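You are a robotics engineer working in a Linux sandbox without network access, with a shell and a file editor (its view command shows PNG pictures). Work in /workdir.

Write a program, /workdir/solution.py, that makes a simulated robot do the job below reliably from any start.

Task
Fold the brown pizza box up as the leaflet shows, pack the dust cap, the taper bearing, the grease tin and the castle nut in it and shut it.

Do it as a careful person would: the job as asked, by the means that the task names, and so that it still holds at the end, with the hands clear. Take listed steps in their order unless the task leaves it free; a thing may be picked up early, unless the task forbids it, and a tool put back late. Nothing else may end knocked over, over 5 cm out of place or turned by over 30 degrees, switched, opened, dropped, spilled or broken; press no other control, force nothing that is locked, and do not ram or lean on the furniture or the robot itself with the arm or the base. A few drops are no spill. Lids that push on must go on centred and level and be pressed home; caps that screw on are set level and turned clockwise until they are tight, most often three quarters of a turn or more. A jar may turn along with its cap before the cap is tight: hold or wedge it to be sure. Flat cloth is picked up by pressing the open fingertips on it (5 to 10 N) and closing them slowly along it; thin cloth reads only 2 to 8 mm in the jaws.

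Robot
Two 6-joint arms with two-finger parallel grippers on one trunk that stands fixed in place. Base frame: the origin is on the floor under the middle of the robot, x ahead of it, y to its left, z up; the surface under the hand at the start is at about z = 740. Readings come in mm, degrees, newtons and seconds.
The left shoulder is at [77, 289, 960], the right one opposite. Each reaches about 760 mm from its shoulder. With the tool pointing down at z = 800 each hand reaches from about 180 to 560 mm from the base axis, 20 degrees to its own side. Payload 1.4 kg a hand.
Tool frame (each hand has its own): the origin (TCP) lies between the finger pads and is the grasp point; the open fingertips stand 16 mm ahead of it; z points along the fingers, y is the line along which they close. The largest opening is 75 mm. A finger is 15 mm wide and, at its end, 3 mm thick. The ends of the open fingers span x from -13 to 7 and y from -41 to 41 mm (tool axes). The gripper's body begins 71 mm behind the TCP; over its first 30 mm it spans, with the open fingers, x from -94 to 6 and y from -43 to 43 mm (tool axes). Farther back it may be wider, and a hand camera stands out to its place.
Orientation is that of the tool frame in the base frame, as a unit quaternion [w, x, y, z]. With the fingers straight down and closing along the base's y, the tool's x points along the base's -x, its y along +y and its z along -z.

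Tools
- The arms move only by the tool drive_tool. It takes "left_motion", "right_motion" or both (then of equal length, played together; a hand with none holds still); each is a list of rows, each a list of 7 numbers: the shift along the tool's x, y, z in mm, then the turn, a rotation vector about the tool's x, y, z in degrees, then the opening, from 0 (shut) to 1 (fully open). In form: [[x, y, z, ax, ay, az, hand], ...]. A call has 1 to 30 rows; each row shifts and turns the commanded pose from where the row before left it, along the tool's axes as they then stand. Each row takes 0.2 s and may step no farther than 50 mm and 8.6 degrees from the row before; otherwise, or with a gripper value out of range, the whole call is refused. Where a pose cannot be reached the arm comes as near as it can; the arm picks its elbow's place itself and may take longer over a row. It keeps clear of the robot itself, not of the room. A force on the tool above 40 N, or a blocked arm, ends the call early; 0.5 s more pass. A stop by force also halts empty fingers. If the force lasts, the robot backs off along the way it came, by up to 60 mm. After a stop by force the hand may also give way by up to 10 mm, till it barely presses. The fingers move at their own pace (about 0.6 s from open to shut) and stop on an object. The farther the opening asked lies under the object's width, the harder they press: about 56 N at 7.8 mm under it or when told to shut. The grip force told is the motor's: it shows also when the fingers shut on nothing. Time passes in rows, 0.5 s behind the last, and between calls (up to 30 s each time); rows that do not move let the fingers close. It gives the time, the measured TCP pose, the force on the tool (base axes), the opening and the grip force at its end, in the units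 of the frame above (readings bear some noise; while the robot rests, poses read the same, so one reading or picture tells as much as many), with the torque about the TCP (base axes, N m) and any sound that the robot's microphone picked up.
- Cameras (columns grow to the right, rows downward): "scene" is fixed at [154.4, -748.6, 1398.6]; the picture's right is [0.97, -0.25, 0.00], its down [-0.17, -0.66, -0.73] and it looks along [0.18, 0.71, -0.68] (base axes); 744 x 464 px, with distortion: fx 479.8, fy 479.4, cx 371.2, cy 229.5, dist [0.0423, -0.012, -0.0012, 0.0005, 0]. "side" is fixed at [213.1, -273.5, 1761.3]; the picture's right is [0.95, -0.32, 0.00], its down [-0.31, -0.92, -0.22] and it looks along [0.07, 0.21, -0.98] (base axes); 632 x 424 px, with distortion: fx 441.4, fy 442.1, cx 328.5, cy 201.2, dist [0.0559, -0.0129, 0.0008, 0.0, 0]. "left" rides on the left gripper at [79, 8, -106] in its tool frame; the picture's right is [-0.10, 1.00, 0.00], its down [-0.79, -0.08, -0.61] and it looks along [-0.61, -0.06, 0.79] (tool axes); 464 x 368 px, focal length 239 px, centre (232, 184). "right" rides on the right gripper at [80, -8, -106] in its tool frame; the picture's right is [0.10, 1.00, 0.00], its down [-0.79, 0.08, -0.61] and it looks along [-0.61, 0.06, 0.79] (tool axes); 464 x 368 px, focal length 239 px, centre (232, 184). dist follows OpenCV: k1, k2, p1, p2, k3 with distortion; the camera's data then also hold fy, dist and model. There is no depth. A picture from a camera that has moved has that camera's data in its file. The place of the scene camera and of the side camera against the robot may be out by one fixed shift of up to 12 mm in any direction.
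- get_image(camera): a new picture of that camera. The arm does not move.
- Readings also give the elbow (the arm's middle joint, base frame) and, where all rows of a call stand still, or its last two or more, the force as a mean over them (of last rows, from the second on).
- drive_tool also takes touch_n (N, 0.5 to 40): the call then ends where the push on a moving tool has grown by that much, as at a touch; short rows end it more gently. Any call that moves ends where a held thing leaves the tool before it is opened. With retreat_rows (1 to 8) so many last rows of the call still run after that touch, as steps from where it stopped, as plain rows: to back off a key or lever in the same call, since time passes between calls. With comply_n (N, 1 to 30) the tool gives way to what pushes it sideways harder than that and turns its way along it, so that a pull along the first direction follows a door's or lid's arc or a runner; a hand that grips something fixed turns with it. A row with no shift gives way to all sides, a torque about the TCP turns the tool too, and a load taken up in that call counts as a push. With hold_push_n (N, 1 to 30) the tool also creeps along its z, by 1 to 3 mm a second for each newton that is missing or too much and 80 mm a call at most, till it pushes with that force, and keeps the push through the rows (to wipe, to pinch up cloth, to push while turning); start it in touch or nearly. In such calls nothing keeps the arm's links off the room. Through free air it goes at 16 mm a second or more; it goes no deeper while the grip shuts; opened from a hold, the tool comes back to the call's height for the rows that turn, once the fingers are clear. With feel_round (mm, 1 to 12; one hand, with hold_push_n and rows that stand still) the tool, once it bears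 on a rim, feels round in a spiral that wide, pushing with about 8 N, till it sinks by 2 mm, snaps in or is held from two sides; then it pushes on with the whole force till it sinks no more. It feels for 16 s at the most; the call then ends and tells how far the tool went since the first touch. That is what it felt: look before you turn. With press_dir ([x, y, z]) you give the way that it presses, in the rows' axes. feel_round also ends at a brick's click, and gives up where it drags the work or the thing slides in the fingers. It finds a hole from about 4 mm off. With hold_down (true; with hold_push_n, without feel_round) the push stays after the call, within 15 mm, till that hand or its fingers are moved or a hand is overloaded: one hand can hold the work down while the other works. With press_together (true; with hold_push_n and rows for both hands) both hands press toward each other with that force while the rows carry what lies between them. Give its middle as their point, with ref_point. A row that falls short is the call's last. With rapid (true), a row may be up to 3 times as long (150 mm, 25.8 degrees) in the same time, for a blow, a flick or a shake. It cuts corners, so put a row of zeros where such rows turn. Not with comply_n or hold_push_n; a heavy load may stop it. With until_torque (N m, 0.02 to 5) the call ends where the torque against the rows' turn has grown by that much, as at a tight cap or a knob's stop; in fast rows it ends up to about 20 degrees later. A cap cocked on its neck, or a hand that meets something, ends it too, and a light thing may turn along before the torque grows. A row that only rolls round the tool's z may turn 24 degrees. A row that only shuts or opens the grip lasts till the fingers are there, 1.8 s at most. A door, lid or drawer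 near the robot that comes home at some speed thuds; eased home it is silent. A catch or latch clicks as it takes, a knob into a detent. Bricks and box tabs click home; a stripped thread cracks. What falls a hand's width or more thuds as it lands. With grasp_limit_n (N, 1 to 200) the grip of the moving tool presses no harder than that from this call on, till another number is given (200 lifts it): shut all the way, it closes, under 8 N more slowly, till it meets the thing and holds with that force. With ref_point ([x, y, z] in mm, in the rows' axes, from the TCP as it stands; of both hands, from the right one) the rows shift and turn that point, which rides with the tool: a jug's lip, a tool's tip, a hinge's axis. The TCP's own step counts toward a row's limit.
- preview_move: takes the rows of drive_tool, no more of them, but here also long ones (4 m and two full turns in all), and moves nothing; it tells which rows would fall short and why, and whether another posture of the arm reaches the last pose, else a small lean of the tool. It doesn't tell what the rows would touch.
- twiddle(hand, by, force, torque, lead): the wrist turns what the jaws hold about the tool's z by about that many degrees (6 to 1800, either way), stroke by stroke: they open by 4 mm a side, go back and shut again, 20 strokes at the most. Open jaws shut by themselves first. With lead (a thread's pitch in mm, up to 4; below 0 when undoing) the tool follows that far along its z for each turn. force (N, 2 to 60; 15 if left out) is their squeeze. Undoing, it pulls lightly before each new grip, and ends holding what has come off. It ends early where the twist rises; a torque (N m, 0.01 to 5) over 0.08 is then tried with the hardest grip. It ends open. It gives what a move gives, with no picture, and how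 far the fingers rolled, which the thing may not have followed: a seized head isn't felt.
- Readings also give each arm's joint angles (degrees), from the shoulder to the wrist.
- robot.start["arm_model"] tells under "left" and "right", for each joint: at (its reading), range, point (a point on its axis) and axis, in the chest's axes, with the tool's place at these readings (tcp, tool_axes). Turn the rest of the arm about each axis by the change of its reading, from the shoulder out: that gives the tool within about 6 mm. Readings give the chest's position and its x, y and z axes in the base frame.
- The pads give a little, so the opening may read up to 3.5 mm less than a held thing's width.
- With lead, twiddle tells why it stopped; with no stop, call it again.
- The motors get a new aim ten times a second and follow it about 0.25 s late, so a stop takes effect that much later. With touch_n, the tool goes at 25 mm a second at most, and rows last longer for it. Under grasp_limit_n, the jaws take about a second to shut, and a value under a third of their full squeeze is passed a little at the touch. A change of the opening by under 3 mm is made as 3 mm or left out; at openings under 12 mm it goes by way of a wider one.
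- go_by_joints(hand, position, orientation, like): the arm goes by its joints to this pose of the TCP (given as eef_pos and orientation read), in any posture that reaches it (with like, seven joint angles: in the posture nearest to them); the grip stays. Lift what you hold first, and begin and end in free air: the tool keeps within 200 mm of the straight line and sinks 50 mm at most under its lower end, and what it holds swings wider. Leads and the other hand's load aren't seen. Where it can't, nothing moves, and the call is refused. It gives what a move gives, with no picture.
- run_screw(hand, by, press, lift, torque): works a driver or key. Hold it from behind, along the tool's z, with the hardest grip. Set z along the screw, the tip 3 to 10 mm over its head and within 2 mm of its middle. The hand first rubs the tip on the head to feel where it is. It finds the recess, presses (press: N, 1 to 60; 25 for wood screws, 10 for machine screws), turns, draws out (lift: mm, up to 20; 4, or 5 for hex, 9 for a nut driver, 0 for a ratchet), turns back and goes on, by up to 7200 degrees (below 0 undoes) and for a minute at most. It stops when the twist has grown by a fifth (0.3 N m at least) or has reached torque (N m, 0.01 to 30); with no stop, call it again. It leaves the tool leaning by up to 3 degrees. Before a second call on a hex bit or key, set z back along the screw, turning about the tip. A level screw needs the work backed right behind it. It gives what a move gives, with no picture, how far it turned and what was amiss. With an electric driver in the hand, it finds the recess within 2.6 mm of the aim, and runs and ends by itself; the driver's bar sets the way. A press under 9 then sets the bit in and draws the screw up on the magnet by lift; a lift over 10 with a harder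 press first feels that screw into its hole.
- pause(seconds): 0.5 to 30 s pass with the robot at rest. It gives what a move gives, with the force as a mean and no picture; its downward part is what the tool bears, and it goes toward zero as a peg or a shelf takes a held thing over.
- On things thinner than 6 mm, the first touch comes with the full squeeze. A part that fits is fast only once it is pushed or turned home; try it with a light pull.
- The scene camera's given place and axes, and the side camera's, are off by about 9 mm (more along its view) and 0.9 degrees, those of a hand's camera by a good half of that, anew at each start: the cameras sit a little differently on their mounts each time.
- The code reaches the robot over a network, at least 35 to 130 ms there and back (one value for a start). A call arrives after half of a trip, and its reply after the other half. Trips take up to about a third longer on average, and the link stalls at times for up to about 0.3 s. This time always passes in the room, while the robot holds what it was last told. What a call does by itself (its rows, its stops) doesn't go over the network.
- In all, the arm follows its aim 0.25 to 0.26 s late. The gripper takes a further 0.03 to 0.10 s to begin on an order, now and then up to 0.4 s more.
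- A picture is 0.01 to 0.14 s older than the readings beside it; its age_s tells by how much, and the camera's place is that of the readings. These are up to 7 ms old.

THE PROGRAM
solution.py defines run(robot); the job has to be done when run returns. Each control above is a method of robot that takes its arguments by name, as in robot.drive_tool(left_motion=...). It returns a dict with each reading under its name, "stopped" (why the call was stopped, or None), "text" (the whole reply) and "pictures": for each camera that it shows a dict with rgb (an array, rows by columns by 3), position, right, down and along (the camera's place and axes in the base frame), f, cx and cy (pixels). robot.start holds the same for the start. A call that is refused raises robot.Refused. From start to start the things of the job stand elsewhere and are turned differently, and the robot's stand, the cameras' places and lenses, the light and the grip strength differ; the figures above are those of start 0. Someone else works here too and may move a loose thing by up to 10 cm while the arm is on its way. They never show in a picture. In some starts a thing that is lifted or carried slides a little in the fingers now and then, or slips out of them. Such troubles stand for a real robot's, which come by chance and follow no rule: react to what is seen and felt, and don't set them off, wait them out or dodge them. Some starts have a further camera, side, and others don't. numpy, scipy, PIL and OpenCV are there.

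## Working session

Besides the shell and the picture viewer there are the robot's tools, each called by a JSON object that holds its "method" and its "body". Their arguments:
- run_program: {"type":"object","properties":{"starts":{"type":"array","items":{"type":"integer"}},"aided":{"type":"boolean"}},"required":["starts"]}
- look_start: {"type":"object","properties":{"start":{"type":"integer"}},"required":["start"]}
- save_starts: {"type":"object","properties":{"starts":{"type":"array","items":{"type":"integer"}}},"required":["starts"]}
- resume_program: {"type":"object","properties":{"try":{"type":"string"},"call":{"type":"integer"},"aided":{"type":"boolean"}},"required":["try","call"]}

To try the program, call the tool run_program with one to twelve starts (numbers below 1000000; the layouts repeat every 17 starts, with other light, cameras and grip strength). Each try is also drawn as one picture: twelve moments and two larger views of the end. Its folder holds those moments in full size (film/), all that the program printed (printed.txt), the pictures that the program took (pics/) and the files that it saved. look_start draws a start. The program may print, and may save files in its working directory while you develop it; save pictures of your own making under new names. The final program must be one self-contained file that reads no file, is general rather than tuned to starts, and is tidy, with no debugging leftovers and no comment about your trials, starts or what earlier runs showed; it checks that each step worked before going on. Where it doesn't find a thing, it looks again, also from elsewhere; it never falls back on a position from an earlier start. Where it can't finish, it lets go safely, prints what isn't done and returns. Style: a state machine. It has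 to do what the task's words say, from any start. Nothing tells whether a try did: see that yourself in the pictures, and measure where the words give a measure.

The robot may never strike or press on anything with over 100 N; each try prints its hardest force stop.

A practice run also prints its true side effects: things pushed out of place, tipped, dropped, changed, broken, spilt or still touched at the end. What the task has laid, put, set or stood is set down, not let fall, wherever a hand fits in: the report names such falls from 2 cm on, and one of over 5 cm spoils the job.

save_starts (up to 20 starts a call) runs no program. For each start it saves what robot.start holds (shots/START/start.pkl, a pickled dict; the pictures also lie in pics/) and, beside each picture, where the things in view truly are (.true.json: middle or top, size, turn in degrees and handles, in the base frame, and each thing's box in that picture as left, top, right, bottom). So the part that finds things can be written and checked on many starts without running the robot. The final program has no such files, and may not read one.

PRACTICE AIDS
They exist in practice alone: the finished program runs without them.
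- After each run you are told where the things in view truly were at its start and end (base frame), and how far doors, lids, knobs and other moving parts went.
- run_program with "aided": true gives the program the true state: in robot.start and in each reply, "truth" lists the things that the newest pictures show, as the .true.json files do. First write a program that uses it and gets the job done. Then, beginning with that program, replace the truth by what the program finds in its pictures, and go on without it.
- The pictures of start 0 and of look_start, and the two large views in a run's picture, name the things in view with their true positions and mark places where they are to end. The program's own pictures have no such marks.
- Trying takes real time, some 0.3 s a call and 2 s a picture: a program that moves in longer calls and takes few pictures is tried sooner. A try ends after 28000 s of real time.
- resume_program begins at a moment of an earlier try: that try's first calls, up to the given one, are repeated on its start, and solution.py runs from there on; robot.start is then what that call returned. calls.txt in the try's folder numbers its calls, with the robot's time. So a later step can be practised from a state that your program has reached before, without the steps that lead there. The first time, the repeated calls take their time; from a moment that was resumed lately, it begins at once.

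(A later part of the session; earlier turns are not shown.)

```bash
cd /workdir; sed -n 1,460p w/job.py
```

```text
from room import *

# ---------------------------------------------------------------- handwork

FRONTWARD, REARWARD, NEARWARD = (0, -1, 0), (0, 1, 0), (-1, 0, 0)
SIDES = {"near": -1, "far": 1}
WALL = 51.0
FLEX = 0.5  # mm by which the readings run ahead of the fingertips for each newton asked for
SIDE_MOMENT = 215.0  # N mm that it takes to fold a side
SET_SHARE, SET_FROM = 0.64, 15.0  # a crease keeps this share of what it was bent beyond this angle


def toe(turn):
    """How far the lowest corner of a fingertip lies below its middle."""
    return 5.5 * abs(turn[2, 0])


def settled(peak):
    """The angle to which a crease springs back."""
    return max(0.0, min(SET_SHARE * (peak - SET_FROM), 0.58 * peak))


def hinge_of_lid(back):
    return vec(89, 1.5) + WALL * slope(back)


class Hands(Worker):
    """The single pieces of work. Each begins and ends with the hands free, unless it says otherwise."""

    BEARING = 8.0  # N of upward load from which the fingers count as bearing on something

    def __init__(self, robot):
        super().__init__(robot)
        self.pinned = None  # the arm that holds the blank down, and where its fingertips landed
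        self.source, self.spare_height = None, 0.0  # the grip in which the held part was taken, and how far above it

    # ---- holding the blank down
    def bear(self, arm, way, push):
        """Press down at a waypoint until the arm reads about this push. Gives how much more had to be asked for."""
        more = 0.0
        for _ in range(4):
            self.go(arm, *[way.but(force=-(push + more) * UP)] * 2)
            self.trace(arm, "bear", push + more)
            if arm.load[2] > push - 4:
                break
            more += min(7.0, push - 1 - arm.load[2])
        return -arm.aim.force[2] - push

    def pin(self, arm, way, push):
        way = way.but(UP * toe(way.turn))
        self.travel(arm, way.but(UP * 12))
        self.go(arm, way, way.but(force=-5 * UP), way.but(force=-5 * UP), mm=5)
        self.expect(arm.now.tip[2] - way.tip[2] < 12, "the holding fingers have not landed on the card")
        self.bear(arm, way.but(tip=arm.now.tip), push)
        self.pinned = arm, arm.now.tip

    def lift_off(self, arm, height):
        free = arm.aim.but(tip=arm.now.tip, force=NO_FORCE)
        return [free, free.but(UP * 15), free.but(UP * height, pace=30)]

    def unpin(self, height=70):
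        arm, _ = self.pinned
        self.go(arm, *self.lift_off(arm, height), mm=8)

    def dwell(self):
        """Give a bent crease time to take its set."""
        self.body.take(self.robot.pause(seconds=4))

    def drift(self):
        """How far the blank has slid since it was pinned."""
        arm, tip = self.pinned
        return (arm.now.tip - tip - FLEX * arm.aim.force) * LEVEL

    def braced(self, arm, ways):
        """Follow waypoints relative to the pinned blank, with the holding hand taking up the push."""
        holder, _ = self.pinned
        path = [way.but(self.drift(), pace=way.pace) for way in ways]
        brace = [holder.aim.but(force=holder.aim.force * UP - 0.6 * way.force * LEVEL) for way in ways]
        self.body.move({arm: path, holder: brace}, mm=10)

    def ease_back(self, arm, ways):
        """Go back along waypoints while the force dies away."""
        holder, force = self.pinned[0], arm.aim.force
        shares = np.linspace(1, 0, len(ways) + 1)[1:] ** 2
        self.body.move({arm: [way.but(self.drift(), force=force * share) for way, share in zip(ways, shares)],
                        holder: [holder.aim.but(force=holder.aim.force * vec(share, share, 1)) for share in shares]}, mm=12)

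    def drag(self, goal):
        """Slide the blank under the shut fingers of both hands until it lies like goal.
        The hand with the longer way presses harder, and the blank turns about the other."""
        boxes = [self.box.towards(goal, share) for share in np.linspace(0, 1, 5)]
        cloud = self.box.cloud()
        around, standing = self.obstacles(box=False), cKDTree(np.vstack([cloud[cloud[:, 2] > TABLE + 12], self.wall[:1]]))

        def track(spot, heading, lean):
            turn = self.leaning(unit(heading), lean)
            return [Way(box.point(vec(*spot, CARD)), rotation(UP * (box.yaw - self.box.yaw)) @ turn, 0) for box in boxes]

        def best_track(arm, end, places):
            def merit(choice):
                ways = track(*choice)
                return (min(3 * arm.leeway([ways[0].but(UP * 70), *ways]), self.gap(arm, ways, around),
                            self.gap(arm, ways[:1], standing), 25) - choice[2] / 10 - abs(choice[0][0]) / 50)

            return track(*max((((u, v), (-toward, end, 0), lean) for u in (0, -45, 45) for v in places
                               for toward in (0, 1, 3) for lean in (0, 20, 33)), key=merit))

        self.park()
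        started = self.box.angles["front"] > 4
        tracks = {self.front: best_track(self.front, -1, (-15,) if started else (-115, -165)),
                  self.rear: best_track(self.rear, 1, (260,) if started else (180, 250))}
        lengths = {arm: norm(ways[-1].tip - ways[0].tip) for arm, ways in tracks.items()}
        self.worked()
        for arm, ways in tracks.items():
            self.pin(arm, ways[0], 2 + 14 * lengths[arm] / max(lengths.values()))
            taut = self.box.direction(FRONTWARD if arm is self.front else REARWARD)
            tracks[arm] = [way.but(arm.now.tip - ways[0].tip, force=arm.aim.force + taut) for way in ways[1:]]
        self.box = boxes[-1]
        self.body.move(tracks, mm=12, degrees=3)
        for _ in range(6):
            if all(norm((arm.aim.tip - arm.now.tip)[:2]) < 4 for arm in tracks):
                break
            self.body.move({arm: [arm.aim.but(force=arm.aim.force + self.body.correction(arm))] for arm in tracks})
        self.body.move({arm: self.lift_off(arm, 70) for arm in tracks}, mm=8)

    # ---- the sides
    def prise(self, roll=21):
        """Straddle the near crease, pinch the flap's edge against the fingertip on the blank, and roll it up."""
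        arm, crease = self.front, self.at(-84, -55)
        outward, side = self.box.direction(NEARWARD), self.box.direction(FRONTWARD)

        def way(inset, height, tilt, span, push=0.0, grip=None):
            tip = crease - inset * outward + height * UP + (outward * cos(tilt) + UP * sin(tilt)) * span / 2
            return Way(tip, axes(outward * sin(tilt) - UP * cos(tilt), side), span if grip is None else grip, -push * UP)

        def edge(angle, tilt, inset):
            """The flap's edge as seen from the inner fingertip: along the jaws, and up the fingers."""
            far, high = inset + WALL * cos(angle) + CARD / 2 * sin(angle), WALL * sin(angle) - CARD / 2 * (1 + cos(angle))
            return far * cos(tilt) + high * sin(tilt), high * cos(tilt) - far * sin(tilt)

        def inset_now():
            now = arm.now
            return (crease - now.tip + now.turn[:, 1] * np.sign(now.turn[:, 1] @ outward) * now.grip / 2) @ outward

        inset, tilt, angle = 20.0, -2.5, 0.0
        span = edge(angle, tilt, inset)[0]
        wide = min(OPEN, span + 3)
        self.travel(arm, way(inset, 14, tilt, wide))
        self.worked({"near": 7})
        self.go(arm, way(inset, 8, tilt, wide), way(inset, CARD, tilt, wide), *[way(inset, CARD, tilt, wide, 6)] * 2, mm=10)
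        push = 22 + self.bear(arm, way(inset, CARD, tilt, wide), 22)
        self.go(arm, *[way(inset, CARD, tilt, span, push, 0)] * 4, grasp_limit_n=15)
        self.trace(arm, "closed", inset_now())
        inset = inset_now()
        depth, path = edge(angle, tilt, inset)[1], []
        for tilt in np.arange(tilt + 3, roll + 1, 3):
            while edge(angle, tilt, inset)[1] < depth:
                angle += 0.25
            path.append(way(inset, CARD, tilt, edge(angle, tilt, inset)[0], push + 4, 0))
        self.go(arm, *path)
        self.trace(arm, "rolled", inset_now())
        inset, wide = inset_now() + 2, min(OPEN, arm.width + 14)
        arm.aim = arm.aim.but(grip=wide)
        self.go(arm, *[way(inset, 4, tilt, wide)] * 3, way(inset, WALL * sin(angle) + 20, tilt / 2, wide), mm=20)

    def bend(self, name, peak, tilt=7):
        """Push the pad of the outer finger against a side's edge and carry the side over until it is bent to peak."""
        arm, s, angle = self.front, SIDES[name], self.box.angles[name]
        outward, crease = self.box.direction((s, 0, 0)), self.at(84 * s, -20, CARD / 2)
        turn = self.leaning(FRONTWARD, 39, (s, 0, 0), tilt)
        across = turn[:, 1] * np.sign(turn[:, 1] @ outward)
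        along = lambda a: outward * cos(a) + UP * sin(a)
        room = WALL * sin(angle) + CARD / 2
        first_depth, preload = min(12.0, room), np.interp(angle, (10, 25, 55), (10, 7, 0))

        def corner(a, back=0.0):
            """The lowest corner of the outer fingertip, from the crease."""
            face, depth = max(a, 90 - tilt), np.interp(a, (60, 95), (first_depth, 11))
            return WALL * along(a) - depth * along(face) + (CARD / 2 * sin(a) + back) * along(face - 90)

        def way(a, back=0.0):
            grip = np.interp(a, (60, 110), (OPEN, 36))
            moment = SIDE_MOMENT * min(1.0, (a - angle) / (SET_FROM + angle / SET_SHARE - angle))
            lift = 1.2 * moment / norm(corner(a)) + np.interp(a, (125, 145), (0, 13))
            force = lift * along(a + 90) - np.interp(a, (50, 80), (preload, 0)) * along(a)
            return Way(crease + corner(a, back) + UP * toe(turn) - across * grip / 2, turn, grip,
                       NO_FORCE if back else force, 2.5 if a < 45 else 7)

        self.travel(arm, Way(self.at(100 * s, -40, 85), self.leaning(FRONTWARD, 39), OPEN))
        self.pin(self.rear, Way(self.at(-10 * s, 45, CARD), self.leaning(REARWARD, 39), 70), 24)
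        self.travel(arm, way(angle, 6).but(UP * 5))
        self.worked({name: settled(peak), f"{name} front ear": -20, f"{name} back ear": -20})
        self.go(arm, way(angle, 6).but(pace=2))
        self.braced(arm, [way(angle).but(force=way(angle).force * share - 3 * UP * (room < 10)) for share in (0.3, 0.6, 1, 1)])
        offset = (arm.now.tip - self.drift() - way(angle).tip) * (preload > 3)
        reached = angle if offset @ outward < -22 else self.follow(arm, way, angle, peak, offset)
        self.dwell()
        self.trace(arm, 'peak', reached)
        rest = max(SET_SHARE * (reached - SET_FROM), angle)
        if reached < 60:
            self.ease_back(arm, [way(reached, 10).but(UP * 10)] * 2)
        else:
            self.ease_back(arm, [way(a) for a in np.linspace(reached, rest - 10, 6)[1:]] + [way(rest - 10, 6).but(UP * 3)])
        self.go(arm, arm.aim.but(self.box.direction((0, -50, 50))))
        self.unpin()

    def follow(self, arm, way, start, peak, offset):
        """Drive the fingertips along way(angle) until they are measured at peak; gives the angle reached."""
        angles = np.arange(start - 10, peak + 20, 1.0)
        track = np.array([way(a).tip for a in angles])
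        arm.aim, reached = arm.aim.but(offset * LEVEL), start
        for _ in range(26):
            at = arm.now.tip - self.drift() - offset * np.interp(reached, (60, 130), (1, 0.7))
            nearest = np.linalg.norm(track - at, axis=1).argmin()
            stray = at - track[nearest]
            if norm(stray) > 16:
                break
            reached = angles[nearest]
            if reached > peak - 2.5:
                break
            step = min(peak - reached, np.interp(reached, (10, 60, 115, 135), (7, 15, 15, 5)))
            shift = arm.aim.tip - self.drift() - track[nearest] - limited(0.5 * stray, 3) * (reached > 60)
            self.braced(arm, [way(a).but(limited(shift, 25), pace=way(a).pace) for a in (reached + step / 2, reached + step)])
        return reached

    def heave(self, arm, hold, pivot, outward, peak, share):
        """Take a standing wall by its faces and tip the blank up about the crease of the pinned flap."""
        self.travel(arm, hold, clear=80)
        self.go(arm, *[hold.but(grip=0)] * 3, grasp_limit_n=25)
        self.expect(arm.width > 0.8, "the side is not in the jaws")
        hold, axis = arm.now.but(grip=0), np.cross(UP, self.box.direction(outward))

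        def way(a):
            tip = pivot + rotation(axis * a) @ (hold.tip - pivot)
            return Way(tip, rotation(axis * a * share) @ hold.turn, 0, 2 * sin(2 * a) * UP)

        while peak > 20 and not arm.reaches(way(peak)):
            peak -= 2
        self.go(arm, *[way(a) for a in np.linspace(0, peak, 13)[1:]])
        self.trace(arm, "heave", peak)
        rest = settled(peak) + 3
        self.go(arm, *[way(a) for a in np.linspace(peak, rest, 7)[1:]])
        self.unpin(45)
        self.go(arm, *[way(a) for a in np.linspace(rest, 0, 7)[1:]])
        free = way(0).but(grip=30)
        self.go(arm, free, free, free.but(UP * 45))

    def start_far_side(self):
        near = self.box.angles["near"]
        hold = Way(self.at(-85.5 - 24 * cos(near), -50, 26), self.leaning(FRONTWARD, 43, NEARWARD, 90 - near), 30)
        self.pin(self.rear, Way(self.at(104, 30, CARD), self.leaning(REARWARD, 39), 0), 22)
        self.worked({"far": 20})
        self.heave(self.front, hold, self.at(85.5, 0, 1.5), (1, 0, 0), 46, 0.75)

    # ---- ears, wings and flap
    def twist(self, arm, frame, holds, start, peak, squeeze=30, run_up=36, clear=70):
        """Take a flap by its faces, turn it from start to peak, and leave it at its rest.

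        frame(angle, phase) gives a point on the crease, the crease's direction and the flap's. Each of the holds to
        choose from is: a distance along the crease, one along the flap, the fingers' lean, and the camera's side."""
        obstacles = self.obstacles(box=False)

        def way(a, hold, phase="held", grip=0.0):
            (point, crease, along), (shift, radius, lean, facing) = frame(a, phase), hold
            turn = axes(-crease * cos(lean) - along * sin(lean), facing * (along * cos(lean) - crease * sin(lean)))
            return Way(point + shift * crease + radius * along, turn, grip)

        def back(way):
            return way.but(-run_up * way.turn[:, 2])

        def merit(choice):
            hold, lead = choice
            ways = [way(a, hold) for a in np.linspace(start + lead, peak, 6)]
            margin = min(arm.leeway([back(ways[0])] + ways), self.gap(arm, ways, obstacles), 12)
            return margin - holds.index(hold) / 3 - lead / 10, margin

        hold, lead = choice = max(((hold, lead) for hold in holds for lead in (0, 12, 24)), key=merit)
        if merit(choice)[1] < 1:
            self.expect(peak - start > 110, f"the {arm.name} hand cannot turn that flap")
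            half = start + 85
            self.twist(arm, frame, holds, start, half, squeeze, run_up, clear)
            return self.twist(arm, frame, holds, settled(half), peak, squeeze, run_up, clear)
        first = way(start + lead, hold, "free", 44).but(tip=way(start, hold, "free").tip)
        self.travel(arm, back(first), clear)
        self.go(arm, first, mm=12)
        self.go(arm, first.but(grip=12), *[way(start + lead, hold)] * 4, grasp_limit_n=squeeze)
        self.trace(arm, f"grip{choice}", merit(choice)[1])
        self.expect(0.8 < arm.width < 6, "the flap is not in the jaws")
        self.go(arm, *[way(a, hold) for a in np.linspace(start + lead, peak, 19)[1:]])
        self.dwell()
        self.trace(arm, "peak", 0)
        self.expect(arm.width > 0.8, "the flap has slipped from the jaws")
        rest = settled(peak) + 2
        free = way(rest, hold, "bent", grip=20)
        self.go(arm, *[way(a, hold, "bent") for a in np.linspace(peak, rest, 9)[1:]], free, free, back(free))

    def turn_ears(self, end, names, peak):
        """Turn the named ears at one end (-1 is the front) while the other hand holds the other end down."""
        arm = self.front if end < 0 else self.rear
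        holds = [(30, 34 + 4 * facing, lean, facing) for lean in (0, 12, -12, 24, -24) for facing in (1, -1)]
        self.pin(self.body.other(arm), Way(self.at(0, -125 * end, CARD), self.leaning((0, -end, 0), 39), 70), 18)
        for name in names:
            side, start = name.split()[0], self.box.angles[name]

            def frame(a, phase, s=SIDES[side], wall=self.box.angles[side]):
                tilt, u = (wall, 84) if phase == "free" else (90, 83)
                up, inward = vec(s * cos(tilt), 0, sin(tilt)), vec(-s * sin(tilt), 0, cos(tilt))
                return (self.at(s * u, 86 * end, 1.5), self.box.direction(up),
                        self.box.direction(vec(0, end, 0) * cos(a) + inward * sin(a)))

            self.worked({name: start})
            self.twist(arm, frame, holds, start, peak)
            self.worked({name: settled(peak), side: 90})
        self.unpin()

    def turn_wing(self, side, peak):
        """With the box held."""
        s, name, back, lid = SIDES[side], f"{side} wing", self.box.angles["back"], self.box.angles["lid"]
        start = self.box.angles[name]

        def frame(a, phase):
            up, inward = vec(0, *slope(back + lid)), vec(0, *slope(back + lid + 90))
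            return (self.at(79.5 * s, *hinge_of_lid(back)), self.box.direction(up),
                    self.box.direction(vec(s, 0, 0) * cos(a) + inward * sin(a)))

        self.worked({name: start, "back": back, "lid": lid})
        self.twist(self.rear, frame, [(129, 31, 16, -1), (130, 32, 8, -1), (127, 30, 26, -1), (126, 30, 32, 1)], start, peak,
                   45, 44, 22 * (side == "near") + WALL * sin(back) + 212 * sin(back + lid))
        self.worked({name: settled(peak)})

    def turn_flap(self, peak):
        """With the box held. The lid is lowered meanwhile, so that the hand can turn far enough."""
        back, lid, start = (self.box.angles[name] for name in ("back", "lid", "flap"))
        low = {"back": min(back, 10), "lid": min(lid, 12)}

        def frame(a, phase):
            share = 1 if phase == "bent" else np.interp(a, (start + 10, peak), (0, 1))
            wall, whole = back + share * (low["back"] - back), back + lid + share * (sum(low.values()) - back - lid)
            return (self.at(0, *hinge_of_lid(wall) + 168 * slope(whole)), self.box.direction(NEARWARD),
                    self.box.direction((0, *slope(whole + a))))

        self.worked({"flap": start, "back": back, "lid": lid})
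        self.twist(self.rear, frame, [(-10, 20, lean, -1) for lean in (70, 60, 80, 50)], start, peak, 45, 48,
                   22 + WALL * sin(back) + 212 * sin(back + lid))
        self.worked({"flap": settled(peak), **low})

    # ---- the front
    def start_front(self):
        self.pin(self.front, Way(self.at(0, -124, CARD), self.leaning(FRONTWARD, 39), 0), 18)
        self.worked({"front": 16, "top": 0, "inner": 0})
        self.heave(self.rear, Way(self.at(-83, 30, 29), self.leaning(REARWARD, 35), 36), self.at(0, -89, 1.5), FRONTWARD, 42, 1.0)

    def roll_over(self):
        """Plough the front flaps up, then curl them over the ears between two fingertips and pinch them home."""
        arm, angles = self.front, self.box.angles
        wall, curl = angles["front"], angles["top"] + angles["inner"]
        heading = lambda a: vec(-cos(a), sin(a))

        def way(wall, curl, force=(0, 0)):
            face = wall + curl
            corner = vec(-89, 1.5) + WALL * heading(wall) + 7 * heading(wall + min(0.85 * curl, 100))
            inner = (corner + np.interp(face, (190, 235), (29, 39)) * heading(face)
                     + np.interp(face, (60, 170), (4, 1.5)) * heading(face - 90))
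            span = inner - (vec(-89, 1.5) + 38 * heading(wall) + 1.5 * heading(wall - 90))
            tilt = np.clip(np.degrees(np.arctan2(span[1], span[0])), 0, np.interp(face, (30, 90), (45, 50)))
            across = slope(tilt)
            if face < 50:
                inner = corner + 49 * heading(face) + 20 * slope(tilt - 90) - 5 * across
            grip = span @ across if face > 150 else np.interp(face, (60, 120), (0, 45))
            return Way(self.at(-8, *(inner - across * grip / 2)), self.held((0, *slope(tilt - 90)), NEARWARD), grip,
                       self.box.direction((0, *force)), 6)

        self.pin(self.rear, Way(self.at(0, 35, CARD), self.leaning(REARWARD, 39), 30), 22)
        behind = heading(wall + curl - 90) * 14 if wall + curl > 50 else (-32, 0)
        self.travel(arm, way(wall - 3, curl).but(self.box.direction((0, *behind))))
        self.worked({"front": 90, "top": 90, "inner": 90})
        stages = [[(12, 0), (25, 3, (1, 1)), (40, 10, (1, 1))], [(55, 22, (2, 1)), (70, 40, (3, 0))], [(85, 66, (3, -1))],
                  [(90, 90, (3, -2))], [(90, 115, (3, -2))], [(90, 135, (2, -2))], [(90, 155, (2, -1))]]
        for stage in stages:
            steps = [way(step[0], max(curl, step[1]), *step[2:]) for step in stage if step[0] > min(wall - 6, 89)]
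            if steps:
                self.braced(arm, steps)
                self.trace(arm, f"{(arm.now.tip - arm.aim.tip).round()}", 0)
        level = arm.now.tip * UP
        self.go(arm, *[way(90, a, (1, 2)).but(tip=way(90, a).tip * LEVEL + level, grip=0)
                       for a in (160, 170, 180, 180, 180, 180)], grasp_limit_n=40)
        self.trace(arm, "pinch", 0)
        self.rock()
        self.unpin()
        self.park(self.rear)

    def rock(self):
        """With the front wall pinched, tilt the jaws to and fro: that first frees the tabs where they jam on the
        floor, and once the wall is pinched flat, the inner jaw drags them down into their slots."""
        def way(tilt, grip=0.0, push=8.0):
            down, across = slope(-90 - tilt), slope(-tilt)
            tip = vec(-90.5, 52) + 36 * down + (5 + 18 * sin(tilt)) * across
            return Way(self.at(-8, *tip), self.held((0, *down), NEARWARD), grip, -push * UP)

        arm = self.front
        for more in (True, True, True, False):
            flat = arm.width < 12
            self.trace(arm, "rock", 0)
            self.go(arm, *[way(tilt) for tilt in (0, 6, 12, 18, 24, 24, 24)], degrees=2)
            if flat or self.body.clicks >= 2 or not more:
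                break
            self.go(arm, *[way(tilt, push=3) for tilt in (16, 8, 0, -6, -12, -12, 0, 0)], degrees=3)
        free = way(24, 44, 0)
        self.go(arm, free, free, free.but(UP * 50), way(0, 44, 0).but(self.box.direction((0, -25, 60))))

    def pinch_front(self):
        way = self.box_grip(self.box)
        self.travel(self.front, way.but(grip=44), clear=80)
        self.go(self.front, *[way] * 4, grasp_limit_n=40)
        self.expect(5 < self.front.width < 24, "the front wall is not in the jaws")

    def seat(self):
        """Press on the wall top until its tabs click into the floor."""
        way = Way(self.at(0, -80, 56), self.held(-UP, FRONTWARD), 60)
        self.travel(self.front, way.but(UP * 4))
        self.go(self.front, *[way.but(force=-push * UP) for push in (5, 10, 15, 20, 24, 28, 28, 28)])
        self.trace(self.front, "seat", 0)
        self.go(self.front, way, way.but(UP * 25))

    # ---- the back wall and the lid
    def box_grip(self, box):
        return Way(box.point(vec(-8, -85.7, 22)), axes(-UP, box.direction(NEARWARD)), 0)

    def take_box(self):
        """Take the folded front wall by its faces, and keep hold of it."""
        if not self.front.holds:
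            self.pinch_front()
            self.front.holds = "box"

    def release_box(self):
        arm = self.front
        if arm.holds:
            free, arm.holds = arm.aim.but(grip=36, force=NO_FORCE), None
            self.go(arm, free, free, free.but(UP * 60))

    def slew(self, goal, tilt=0.0):
        """Carry the held box until it lies like goal, and tip it about its front edge."""
        self.box = self.box.towards(goal, 1)
        self.worked()
        flat, pivot = self.box_grip(goal), self.at(0, -90.5)
        turn = rotation(np.cross(self.box.direction(REARWARD), UP) * tilt)
        self.go(self.front, Way(pivot + turn @ (flat.tip - pivot), turn @ flat.turn, 0, -2 * UP), mm=12, degrees=4)

    def lid_way(self, back, lid, reach, clear=0.0, rise=30.0):
        """Shut fingers against the lid's outside, reach mm from its crease, or clear mm behind that place."""
        angle = back + lid
        face = max(angle, rise + 10)
        tip = hinge_of_lid(back) + (reach + 22) * slope(angle) - 22 * slope(face) - 4 * slope(face + 90)
        return Way(self.at(0, *tip + vec(clear, 0)), self.held((0.27, *-slope(rise)), NEARWARD), 0, pace=14)

    def lift_lid(self, back, lid, length, last):
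        """From under its end lift the lid until the hand fits behind it, push the back wall upright right at the lid's
        crease, and only then move out on the lid and bend it by last. Pushed farther out, the lid would fold first
        and catch on the ears."""
        steep, reach = max(back, 62 - lid), np.interp(last, (0, 68), (62, 90))
```

```bash
cd /workdir; sed -n 460,881p w/job.py
```

```text
        steep, reach = max(back, 62 - lid), np.interp(last, (0, 68), (62, 90))
        ways = [self.lid_way(b, lid, length - 24) for b in np.linspace(back, max(back, steep - 10), 6)]
        ways += [self.lid_way(steep, lid, length - 70), self.lid_way(20, 42, 14)]
        ways += [self.lid_way(b, lid + 10, 12, rise=np.interp(b, (30, 90), (30, 38))).but(pace=5) for b in np.linspace(30, 90, 7)]
        ways += [self.lid_way(90, a, r, rise=np.interp(r, (12, 90), (38, 45))).but(pace=7)
                 for a, r in np.linspace((lid + 10, 12), (last, reach), 7)[1:]]
        self.go(self.rear, *ways)

    def get_under_lid(self, length):
        """Bring the fingers under the lid's end; a lid that lies flat is lifted by tipping the box meanwhile.
        Gives the angles of back wall and lid at which they then are."""
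        back, lid = self.box.angles["back"] - 3, self.box.angles["lid"]
        flat = back + lid < 11
        if flat:
            back = 11 - lid
            self.take_box()
            self.slew(self.box, tilt=13)
        self.travel(self.rear, self.lid_way(back, lid, length - 24, 42), clear=WALL * sin(back) + length * sin(back + lid) + 70)
        self.go(self.rear, self.lid_way(back, lid, length - 24))
        if flat:
            self.slew(self.box)
        return back, lid

    def raise_lid(self, last):
        """With the box held. The lid's crease is bent too, so that the lid stays high enough for work on its wings."""
        back, lid = self.get_under_lid(212)
        rest = settled(last - 5)
        self.worked({"back": 39, "lid": rest, "flap": 0})
        self.lift_lid(back, lid, 212, last)
        self.dwell()
        self.trace(self.rear, "lid", 0)
        self.go(self.rear, *[self.lid_way(b, rest + a, 80) for b, a in ((90, 15), (78, 7), (62, 2), (46, 0))],
                self.lid_way(42, rest, 110, 20), self.lid_way(42, rest, 200, 40))

    # ---- the parts
    def part_grip(self, place, heading, lean):
        """The fingertips on the floor about a part, leaning towards the camera's side, which lies at this heading."""
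        side = vec(*slope(heading), 0)
        turn = axes(-UP - side * tan(lean), side)
        floor = CARD if self.box.contains(place) else 0.0
        return Way(place + UP * (floor + toe(turn)) - 6 * tan(lean) * side, turn, OPEN)

    def nearest_arm(self, place):
        return self.body.arms[bool(place[1] < 0)]

    def best_grip(self, arm, name, place, leans):
        """The most room that the hand can have about a part at this place, and its heading and lean for that.
        The open lid does not count, as it yields."""
        cloud = np.vstack([self.obstacles(box=False, but=name).data, self.box.cloud(but=("back", "lid"))])
        obstacles, choices = cKDTree(cloud[cloud[:, 2] > TABLE + 8]), []
        to_shoulder = np.degrees(np.arctan2(*(arm.points[0] - place)[1::-1]))
        for lean in leans:
            for turned in range(-105, 106, 15) if lean == 0 else (-30, -15, 0, 15, 30):
                way = self.part_grip(place, to_shoulder + turned, lean)
                ways = [way, way.but(UP * 30), way.but(UP * 70)]
                room = min(arm.leeway(ways), self.gap(arm, ways, obstacles) + 4, 14)
                choices.append((room - abs(lean) / 8 - abs(turned) / 60, room, to_shoulder + turned, lean))
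        return max(choices)[1:]

    def locate(self, name):
        """Look at a part from close by; if it is not there, from other sides and all over the table, until it is
        seen twice at one place."""
        for first, views in enumerate(((), SURVEY, SECOND_SURVEY, SURVEY, ())):
            place = self.parts[name]
            arm = self.nearest_arm(place)
            sides = [rotation(UP * turned) @ unit((arm.points[0] - place) * LEVEL)
                     for turned in np.roll((0, 45, -45, 85, -85), -first)]
            eyes = [(np.maximum(place + far * side + UP * high, (PLATFORM_FRONT + 20, -np.inf, 0)), side)
                    for far, high in ((70, 270), (130, 270), (200, 290), (270, 310)) for side in sides]
            self.park(self.body.other(arm))
            seen = (self.sight_part(name, [self.view(arm, place, *eyes, aside=16)], 170)
                    or views and self.sight_part(name, self.survey(views), 1400))
            if seen and norm(self.parts[name] - place) < 30:
                return
        raise Trouble(f"the {name} is not to be seen")

    def land(self, arm, way, heights):
        """Go down through these heights over a waypoint until the fingers bear; gives the height just before that."""
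        for height in heights:
            self.go(arm, way.but(UP * height), mm=4)
            if arm.load[2] > self.BEARING:
                return height + 1.5
        return height

    def pick(self, arm, name, leans, deeper):
        """Take a part and lift it a little. Gives the hand's lean."""
        room, heading, lean = self.best_grip(arm, name, self.parts[name], leans)
        self.expect(room > 0, f"there is no room to take the {name}")
        way = self.part_grip(self.parts[name], heading, lean)
        self.park(self.body.other(arm))
        self.travel(arm, way.but(UP * 22))
        self.spare_height = self.land(arm, way, (14, 6, 3, *np.arange(1, -deeper - 1.5, -2)))
        self.expect(self.spare_height < 8, f"a finger has come down on the {name}")
        way = way.but(UP * self.spare_height)
        self.go(arm, *[way.but(grip=0)] * 4, grasp_limit_n=35)
        self.trace(arm, f"pick{lean}", arm.now.tip[2] - TABLE)
        self.expect(20 < arm.width < 62, f"the {name} is not in the jaws")
        arm.holds, self.source = name, way.but(-UP * self.spare_height)
        self.go(arm, way.but(UP * 14, grip=0), mm=4)
        self.expect(20 < arm.width < 62, f"the {name} has slipped out")
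        return lean

    def put(self, arm, way, clear):
        """Set the held part down."""
        name = arm.holds
        try:
            self.travel(arm, way.but(UP * 12, grip=0), clear)
            way = way.but(UP * self.land(arm, way.but(grip=0), self.spare_height + vec(5, 1.5)))
        finally:
            self.parts[name] = (arm.now.tip - 6 * arm.now.turn[:, 2]) * LEVEL + TABLE * UP
        self.trace(arm, "put", arm.now.tip[2] - TABLE)
        self.expect(20 < arm.width < 62, f"the {name} has slipped out")
        free, arm.holds = way.but(grip=min(OPEN, arm.width + 10)), None
        self.go(arm, free, free, free, free.but(UP * 70))

    def carry(self, name, places, leans, clear, deeper):
        """Bring a part to the first of these places at which there is room for the hand."""
        arm = self.nearest_arm(self.parts[name])
        lean = self.pick(arm, name, leans, deeper)
        for place in places:
            room, heading, _ = self.best_grip(arm, name, place, [lean])
            if room > 2:
                self.trace(arm, f"to{self.box.local(place)[:2].round()}h{heading:.0f}", room)
                return self.put(arm, self.part_grip(place, heading, lean), clear)
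        raise Trouble(f"there is no room to set the {name} down")

    def set_aside(self, name, needed, deeper):
        """Bring a part to a bare spot within easy reach, away from the needed places."""
        arm, others = self.nearest_arm(self.parts[name]), cKDTree([self.parts[other] for other in PARTS if other != name])
        spots = grid((275, 300), (500, 600), 15, TABLE).reshape(-1, 3) * vec(1, arm.side, 1)
        spots = spots[(needed.query(spots)[0] > 60) & (others.query(spots)[0] > 95) & (self.not_table.query(spots)[0] > 60)]
        self.carry(name, sorted(spots, key=lambda spot: norm(spot[:2] - (360, 390 * arm.side)))[:12], LEANS, 35, deeper)

    # ---- shutting
    def close_lid(self):
        """One hand brings the lid over; the other tucks the flap in while the first backs the box."""
        front, rear = self.front, self.rear
        flap = self.box.angles["flap"]

        def tuck(gape, bent, push=0.0, slack=0.0, down=0.0):
            """One fingertip on the lid, which gapes by this angle, and one on the flap."""
            along, drop = slope(180 - gape), slope(180 + bent - gape)
            crease = hinge_of_lid(90) + 168 * along
            upper = crease - 20 * along + 1.5 * slope(90 - gape)
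            lower = crease + 23 * drop + 1.5 * slope(90 + bent - gape)
            across, grip = unit(upper - lower), norm(upper - lower) + slack
            return Way(self.at(-8, *(upper - across * grip / 2)), self.held((0, across[1], -across[0]), NEARWARD), grip,
                       self.box.direction((0, push, -down)), 5)

        def press(gape, lean, down):
            upper = vec(89, 54) + 148 * slope(180 - gape)
            return Way(self.at(-8, *(upper - slope(lean) * 15)), self.held((0, *slope(lean - 90)), NEARWARD), 30, -down * UP, 5)

        def stop(end, gap, push=0.0):
            return Way(self.at(-8 * (end < 0), end * (92.5 + gap), 28), self.held((0, -end, -1), NEARWARD), 0,
                       self.box.direction((0, -end * push, 0)))

        back, lid = self.get_under_lid(168)
        self.release_box()
        self.travel(front, stop(-1, 12))
        self.go(front, stop(-1, 0), mm=5)
        self.worked({"back": 90, "lid": 90, "flap": 90})
        self.lift_lid(back, lid, 168, 70)
        self.trace(rear, f"lid{(rear.now.tip - rear.aim.tip).round()}", 0)
        self.go(front, stop(-1, 30), stop(-1, 35).but(UP * 95), tuck(22, flap, slack=8).but(UP * 14), tuck(22, flap))
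        self.go(rear, rear.aim.but(self.box.direction((0, 20, 20))), stop(1, 22).but(UP * 60), stop(1, 22), stop(1, 0).but(pace=5))
        self.trace(front, "backed", 0)
        bents = np.linspace(flap, 110, 7)[1:]
        pushes = np.interp(bents, (flap, 110), (1, 7))
        self.body.move({front: [tuck(22, b, p) for b, p in zip(bents, pushes)], rear: [stop(1, 0, p) for p in pushes]})
        self.trace(front, "tuck", 0)
        self.go(front, *[tuck(g, 108, 7, down=d) for g, d in ((18, 0), (15, 1), (12, 2), (9, 3), (7, 3))])
        self.trace(front, "in", 0)
        self.body.move({front: [press(7, lean, 3) for lean in (40, 30, 20, 12)], rear: [stop(1, 0, 2)]})
        self.go(front, *[press(g, 12, d) for g, d in ((4, 4), (2, 6), (1, 8), (1, 9), (1, 9))])
        self.dwell()
        self.trace(front, "down", 0)
        self.go(front, press(0, 12, 0), press(0, 12, 0).but(UP * 60))
        self.go(rear, stop(1, 25), stop(1, 25).but(UP * 70))

    def press_lid(self):
        way = Way(self.at(0, -58, 52.5), self.held(-UP, FRONTWARD), 50)
        self.travel(self.front, way.but(UP * 22), clear=90)
        self.worked({"back": 90, "lid": 90})
        self.go(self.front, *[way.but(force=-push * UP) for push in (1, 1)], mm=4)
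        self.dwell()
        self.trace(self.front, "pressed", self.front.now.tip[2] - TABLE)
        self.go(self.front, way.but(UP * 10), way.but(UP * 50, pace=20), mm=4)

    def let_go(self):
        """Set down what is held, open the jaws and draw both hands back and up."""
        for arm in self.body.arms:
            if arm.holds in PARTS and arm.width > 20:
                self.put(arm, self.source, 40)
        paths = {}
        for arm in self.body.arms:
            arm.holds, free = None, arm.now.but(grip=min(OPEN, arm.width + 18))
            arm.settle(free.grip)
            away = [free.but(UP * up - back * free.turn[:, 2]) for back, up in ((0, 0), (0, 2), (25, 6), (40, 25), (45, 55))]
            paths[arm] = [free] + [way for way in away if free.tip[2] < TABLE + 200 and arm.reaches(way)]
        self.body.move(paths, mm=12)
        if self.box:
            self.worked()


# ------------------------------------------------------------ state machine

EARS = {-1: ("far front ear", "near front ear"), 1: ("far back ear", "near back ear")}
SLOTS = [(33, -31), (-33, -31), (33, 35), (-33, 35)]
LEANS = (0, 15, -15, 28, -25, 40)


class Job(Hands):
    """Each state looks, and either does one piece of work and stays, or finds its part done and names the next."""

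    PATIENCE = 8
    STATES = {"finding": "find the things", "clearing": "clear a place for folding", "placing": "bring the blank within reach",
              "sides": "fold the sides up", "ears": "fold the ears in", "front_wall": "roll the front wall over",
              "back_wall": "fold the back wall up", "wings": "fold the wings in", "flap": "fold the flap in",
              "packing": "pack the parts", "shutting": "shut the lid"}

    def __init__(self, robot):
        super().__init__(robot)
        self.tries, self.packed = Counter(), set()
        self.setbacks = (Trouble, robot.Refused, ValueError, IndexError)  # the last two come of pictures that show nothing

    def run(self, state="finding"):
        while state != "done":
            try:
                state = getattr(self, state)()
            except self.setbacks as trouble:
                print(f"{state}: {trouble}")
                self.tries["trouble", state] += 1
                self.recover()
                if self.tries["trouble", state] > self.PATIENCE or isinstance(trouble, Hopeless):
                    todo = list(self.STATES.values())[list(self.STATES).index(state):]
                    print("Not done: " + ", ".join(todo) + ".")
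                    break
        else:
            print("The box is folded, packed and shut.")
        self.recover(self.park)

    def recover(self, how=None):
        for _ in range(3):
            try:
                return (how or self.let_go)()
            except self.setbacks as trouble:
                print(f"drawing back: {trouble}")
                how = self.let_go

    def attempt(self, what, most):
        """Counts a try at something, and gives the number of earlier ones."""
        self.tries[what] += 1
        if self.tries[what] > most:
            raise Hopeless(f"{most} tries at the {what} have failed")
        return self.tries[what] - 1

    def home(self, least_x=376.0, yaw=0.0):
        """The pose in which the box is worked on."""
        flip = self.box.flip
        return Box(np.clip(self.edge + 75, least_x, 410), -59 * flip, yaw * flip, flip)

    def astray(self, goal, mm=14, degrees=5):
        return norm(self.box.centre - goal.centre) > mm or abs(self.box.yaw - goal.yaw) > degrees

    def square_up(self):
        """Look, and bring the box back to its working pose if it has strayed."""
        self.look()
        while self.astray(self.home()):
            self.attempt("box's place", 20)
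            self.drag(self.home())
            self.look()

    def finding(self):
        self.attempt("search", 4)
        self.box, self.parts = self.find_blank(), {}
        self.calibrate(10, 35)
        self.find_parts()
        self.worked()
        return "clearing"

    def clearing(self):
        home = self.home()
        swept = [self.box.towards(home, share).cloud() for share in np.linspace(0, 1, 9)]
        needed = cKDTree(np.vstack([*swept, [home.point(p) for p in grid((-150, -290), (151, 401), 15, 0).reshape(-1, 3)]]))
        for name, place in self.parts.items():
            if needed.query(place)[0] < 45 or norm((place - self.nearest_arm(place).points[0])[:2]) > 470:
                self.locate(name)
                self.set_aside(name, needed, 1.5 * min(3, self.attempt(name, 6)))
                return "clearing"
        return "placing"

    def placing(self):
        self.square_up()
        self.calibrate(10, 15)
        return "sides"

    def sides(self):
        self.square_up()
        for name in SIDES:
            angle = self.box.angles[name]
            if angle > 90.5 - 1.5 * self.tries[f"{name} side"]:
                continue
            if angle > 4:
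                self.bend(name, 160 + 3 * min(2, self.attempt(f"{name} side", 6)))
            else:
                self.attempt(f"{name} crease", 6)
                self.prise() if name == "near" else self.start_far_side()
            return "sides"
        return "ears"

    def ears(self):
        self.square_up()
        for end, names in EARS.items():
            names = [name for name in names if self.box.angles[name] < 72]
            if names:
                self.attempt("ears", 8)
                self.turn_ears(end, names, 153)
                return "ears"
        return "front_wall"

    def front_wall(self):
        if self.body.clicks >= 2:
            self.locked = ("near", "far", "near front ear", "far front ear", "front", "top", "inner")
            self.box.angles.update(dict.fromkeys(self.locked, 90.0))
            self.doubts = {}
            return "back_wall"
        self.square_up()
        self.attempt("front wall", 8)
        wall, curl = self.box.angles["front"], self.box.angles["top"] + self.box.angles["inner"]
        if wall < 8:
            self.start_front()
            return "front_wall"
        if wall > 80 and curl > 128:
            self.worked({"front": 90, "top": 90, "inner": 90})
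            self.pinch_front()
            self.rock()
        else:
            self.roll_over()
        self.seat()
        return "front_wall"

    def back_wall(self):
        self.look()
        if self.box.angles["back"] + self.box.angles["lid"] > 50:
            return "wings"
        self.take_box()
        self.slew(self.home())
        self.raise_lid(45 + 3 * self.attempt("back wall", 4))
        self.slew(self.home(397, 28))
        return "back_wall"

    def hold_at(self, goal):
        """Look at the box, held in this pose."""
        if not self.front.holds or self.astray(goal):
            if not self.front.holds:
                self.look()
            self.take_box()
            self.slew(goal)
        self.look()

    def wings(self):
        self.hold_at(self.home(397, 28))
        for side in ("far", "near"):
            name = f"{side} wing"
            if self.box.angles[name] < 88 - 2 * self.tries[name]:
                self.turn_wing(side, 161 + 3 * min(2, self.attempt(name, 5)))
                return "wings"
        return "flap"

    def flap(self):
        self.hold_at(self.home(390, -3))
        if self.box.angles["flap"] < 45:
            self.attempt("flap", 4)
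            self.turn_flap(112)
            return "flap"
        self.release_box()
        return "packing"

    def pack(self, name):
        """A part that the upright hand cannot take is set aside first; one that has fallen into the box is set down anew."""
        self.locate(name)
        place, earlier = self.parts[name], self.attempt(f"packing of the {name}", 8)
        inside, deeper = self.box.contains(place), 1.5 * min(3, earlier)
        room = self.best_grip(self.nearest_arm(place), name, place, (0,))[0]
        if room < 2 and not inside:
            return self.set_aside(name, cKDTree(self.box.cloud()), deeper)
        slots = [self.at(*slot) for slot in sorted(SLOTS, key=lambda slot: -slot[1] * self.box.local(place)[1])]
        slots = [slot for slot in slots if all(norm(slot - self.parts[other]) > 52 for other in self.packed)]
        if earlier < 4 or not inside:
            self.carry(name, slots + [place] * inside, (0,) if room > 0 else LEANS, 70, deeper)
        self.packed.add(name)

    def packing(self):
        self.look()
        for name in PARTS:
            if name not in self.packed:
                self.pack(name)
                return "packing"
        self.worked()
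        self.look()
        self.packed = {name for name, place in self.parts.items()
                       if max(filled(picture, self.box, place) for picture in self.pictures) > 0.25}
        return "shutting" if len(self.packed) == len(PARTS) else "packing"

    def shutting(self):
        self.look()
        shut = self.box.angles["back"] + self.box.angles["lid"]
        if self.tries["last press"] and shut > 174.5 - 1.5 * self.tries["last press"]:
            self.expect(self.box.angles["flap"] > 60, "the flap is not tucked in")
            return "done"
        if shut > 168:
            self.attempt("last press", 3)
            self.press_lid()
        else:
            self.attempt("lid", 5)
            self.close_lid()
        return "shutting"


def run(robot):
    Job(robot).run()
```

```bash
cd /workdir; cat w/drift.py; cat w/dev.py; cat w/build.py
```

```text
import sys,gzip; sys.path.insert(0,'/workdir/w')
from dev import *
for run in sys.argv[1:]:
    D=pickle.load(gzip.open(f'/workdir/runs/{run}/points.pkl.gz')); print(run)
    for n in sorted(D['points']):
        keep,state,*_=pickle.loads(D['points'][n])
        print(' ',n,state[:6],*[f"{a.name[0]}{'*' if a.holds else ' '}{np.round(a.reading[0]-a.command[0]).astype(int)} {np.round(rotvec(a.reading[1]@a.command[1].T),1)}" for a in keep['body'].arms])
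"""development harness: records pictures with truth, prints states"""
import pickle, os, traceback, time
from job import *
np.set_printoptions(precision=1,suppress=True,linewidth=200)
TRUTH={'near':'left side','far':'right side','near wing':'left lid wing','far wing':'right lid wing','flap':'lid flap','near front ear':'left front ear','far front ear':'right front ear','near back ear':'left back ear','far back ear':'right back ear','front':'front wall','top':'wall top','inner':'inner wall','back':'back wall','lid':'lid'}
SHORT={'near':'N','far':'F','near wing':'nw','far wing':'fw','flap':'fl','near front ear':'nf','far front ear':'ff','near back ear':'nb','far back ear':'fb','front':'W','top':'T','inner':'I','back':'B','lid':'L'}
def wrap(d): return (d+180.0)%360.0-180.0
def true_box(K,wall):
    b=K['']; flip=-1 if abs(b['yaw'])>90 else 1; A={}
    for n,t in TRUTH.items():
        if flip<0: t=t.replace('left','X').replace('right','left').replace('X','right')
        A[n]=K.get(t,{}).get('now',0)
    A['back']=wall
    return Box(*b['centre'][:2],wrap(b['yaw']+90*(1-flip)),flip,A)
class Spy:
    def __init__(s,r): s.r=r; s.start=r.start; s.K={}; s.n=0; s.wall=0; s.upd(r.start); s.Refused=r.Refused; s.shots=[]; s.looks=[]; s.points={}; s.tag=''; s.job=None
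    def upd(s,r):
        new={t['name'].replace('brown pizza box','').strip():t for t in r.get('truth',[])}; s.K.update(new); s.fresh=set(new)
        if '' in new:
            b=new['']; loc=lambda p:rotation(-UP*b['yaw'])@(np.array(p)-b['centre'])
            lid=s.K.get('lid',{}).get('now',0); x=vec(51+168*cos(lid),168*sin(lid))
            if 'back wall' in new: s.wall=new['back wall']['now']
            elif 'pivot' in new.get('lid',{}): p=loc(new['lid']['pivot']); s.wall=float(np.degrees(np.arctan2(p[2],p[1]-89)))
            elif 'pivot' in new.get('lid flap',{}): p=loc(new['lid flap']['pivot']); s.wall=float(np.degrees(np.arctan2(p[2],p[1]-89)-np.arctan2(x[1],x[0])))
    def truth(s): return true_box(s.K,s.wall) if '' in s.K else None
    def __getattr__(s,k):
        def f(**kw):
            r=getattr(s.r,k)(**kw); s.n+=1; s.upd(r)
            if k=='get_image' and 'pictures' in r:
                c=kw['camera']; s.shots.append(dict(n=s.n,tag=s.tag,cam=c,shot=r['pictures'][c],reply={a:b for a,b in s.job.body.reply.items() if a not in('pictures','text','truth')},K=dict(s.K),wall=s.wall,errors={a.name:a.errors for a in s.job.body.arms},box=s.job.box and (*s.job.box.centre[:2],s.job.box.yaw,s.job.box.flip,dict(s.job.box.angles))))
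            for l in r['text'].split('\n'):
                if any(w in l for w in('sound','click','heard','leant','thud')): print('>'+l[:60],end=' ')
            return r
        return f
import builtins,job as _job
_job.print=lambda x: builtins.print('\n!'+re.sub(r' \(the readings.*|; the commanded.*|the force on the tool passed its limit','',x)[:170],end=' ')
class Dev(Job):
    """true angles if s.cheat; checkpoints at each state"""
    cheat=True; until=None; verbose=(); PATIENCE=4
    def trace(s,arm,tag='',x=0):
        if s.state in s.verbose or 'all' in s.verbose or any(tag.startswith(v) for v in s.verbose): print(f'{tag}({x:.0f} w{arm.width:.0f} F{arm.load[2]:.0f})',end=' ')
    def measure(s,pictures):
        T=s.robot.truth(); doubts=dict(s.doubts); e=dict(n=s.robot.n,count=len(pictures),prior=(*s.box.centre[:2],s.box.yaw,s.box.flip,dict(s.box.angles)),doubts=doubts,locked=s.locked,table=s.table,state=s.state,K=dict(s.robot.K),wall=s.robot.wall); s.robot.looks.append(e)
        Job.measure(s,pictures); box=s.box; e['result']=(*box.centre[:2],box.yaw,box.flip,dict(box.angles)); out=[f'[{s.robot.n}'+'?'*(not s.measured)]
        if not doubts or 'pose' in s.verbose: out+=[*box.centre[:2].round().astype(int),round(box.yaw)]
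        if T:
            g=s.gauge(box,T); names=[n for n in T.angles if (n in doubts and (abs(T.angles[n])>3 or abs(box.angles[n])>3)) or abs(T.angles[n]-box.angles[n])>4]
            if max(abs(g[0]),abs(g[1]),2*abs(g[2]))>2.9: out.append('e%.0f,%.0f,%.1f'%g)
            out+=[f'{SHORT[n]}{T.angles[n]:.0f}'+(f'{box.angles[n]-T.angles[n]:+.0f}' if abs(box.angles[n]-T.angles[n])>1.9 else '') for n in names]
        else: out+=[f'{SHORT[n]}{box.angles[n]:.0f}' for n in doubts]
        print(*out,end='] '); s.checkpoint()
    def gauge(s,box,T):
        if s.ref is None: return 0,0,0
        B,R=s.ref; return (*(B.local(box.centre)-R.local(T.centre))[:2],box.yaw-B.yaw-T.yaw+R.yaw)
    def calibrate(s,*a):
        s.robot.tag='cal'; Job.calibrate(s,*a); s.robot.tag=''; T=s.robot.truth(); print(f'cal{len(s.calibration.views)}',end=' ')
        if T: s.ref=s.box.changed({}),T
    def find_parts(s):
        s.robot.tag='survey'; Job.find_parts(s); s.robot.tag=''; print('edge',round(s.edge),'foot',round(s.wall[:,0].min()),*[s.perr(n) for n in PARTS],end=' ')
    def perr(s,n):
        if s.ref is None or n not in s.robot.K: return ''
        B,R=s.ref; return n.split()[1][:3]+'%.0f,%.0f'%tuple((B.local(s.parts[n])-R.local(np.array(s.robot.K[n]['centre'])))[:2])
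    def locate(s,n):
        s.robot.tag='part'; Job.locate(s,n); s.robot.tag=''; print(s.perr(n),end=' ')
    def checkpoint(s):
        r=s.robot; s.robot=s.body.robot=None; keep={k:v for k,v in s.__dict__.items() if k not in s.STATES}; keep['pictures']=[]; keep.pop('setbacks')
        r.points[r.n]=pickle.dumps((keep,s.state,r.K,r.wall)); s.robot=s.body.robot=r
    def wrapped(s,name):
        def f():
            if name!=s.state: print(f'\n#{s.robot.n} {name} t{s.body.reply["time"]:.0f}',end=' ',flush=True)
            s.state=name
            if name==s.until: return 'done'
            s.checkpoint()
            return getattr(type(s),name)(s)
        return f
def play(robot,resume=None,cls=None,state=None,**opts):
    """resume=(run,call)"""
    spy=Spy(robot); cls=cls or Dev; first='finding'
    if resume:
        import gzip; f=f'/workdir/runs/{resume[0]}/points.pkl.gz'; D=pickle.load(gzip.open(f)) if os.path.exists(f) else load(resume[0]); j=cls.__new__(cls); keep,first,spy.K,spy.wall=pickle.loads(D['points'][resume[1]]); j.__dict__.update(keep); spy.n=resume[1]; spy.start=D['start']; j.robot=j.body.robot=spy
        for k in('cheat','until','verbose'): j.__dict__.pop(k,None)
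    else: j=cls(spy); j.ref=None; j.last={}
    j.setbacks=(Trouble,robot.Refused)
    j.__dict__.update(opts); j.state=None; spy.job=j; t=time.process_time()
    for name in j.STATES: setattr(j,name,j.wrapped(name))
    try: j.run(state or first)
    except Exception as e: print('\nERR',repr(e)[:300],[(f.name,f.lineno) for f in traceback.extract_tb(e.__traceback__)][1:])
    print(f'\nend #{spy.n} t{j.body.reply["time"]:.0f} cpu{time.process_time()-t:.0f}')
    for e in spy.shots: e['shot']=dict(e['shot'])
    pickle.dump(dict(start=spy.start,shots=spy.shots,looks=spy.looks),open('shots.pkl','wb')); import gzip; pickle.dump(dict(start=spy.start,points=spy.points),gzip.open('points.pkl.gz','wb',1))
def load(run):
    import glob
    return pickle.load(open(glob.glob(f'/workdir/runs/{run:03d}_*/shots.pkl' if isinstance(run,int) else f'/workdir/runs/{run}/shots.pkl')[0],'rb'))
def picture(D,e,errors=None):
    if e['cam'] in('scene','side'): return Picture(e['shot'])
    a=Arm(D['start'],e['cam']); a.errors=(errors or e['errors'])[e['cam']]; a.read(e['reply']); P=Picture(e['shot'],a)
    b=Arm(D['start'],'left' if e['cam']=='right' else 'right'); b.errors=(errors or e['errors'])[b.name]; b.read(e['reply']); P.hide(b.balls(b.now,b.joints)[0]); return P
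"""python3 w/build.py [out] : joins the modules into one file"""
import re,sys
HEAD='''"""Folds the pizza box as its leaflet shows, packs the four parts in it and shuts it.

The program is a state machine (class Job, at the end). Each state looks at the box, does one piece of work, and
looks again; it names the next state only when the pictures show its own part done. Lengths are in mm, angles in
degrees and forces in N.
"""
'''
out=HEAD
for m in ('core','shape','sight','room','job'):
    t=open(f'/workdir/w/{m}.py').read()
    t=re.sub(r'^from (core|shape|sight|room) import \*\n+','\n',t)
    t=re.sub(r'^ *self\.trace\(.*\n','',t,flags=re.M)
    out+=t.rstrip('\n')+'\n\n'
out=out.rstrip('\n')+'\n'
assert 'trace(' not in out.replace('np.trace(','')
compile(out,'solution.py','exec')
open(sys.argv[1] if len(sys.argv)>1 else '/workdir/solution.py','w').write(out)
print(len(out.split('\n')),'lines')
```

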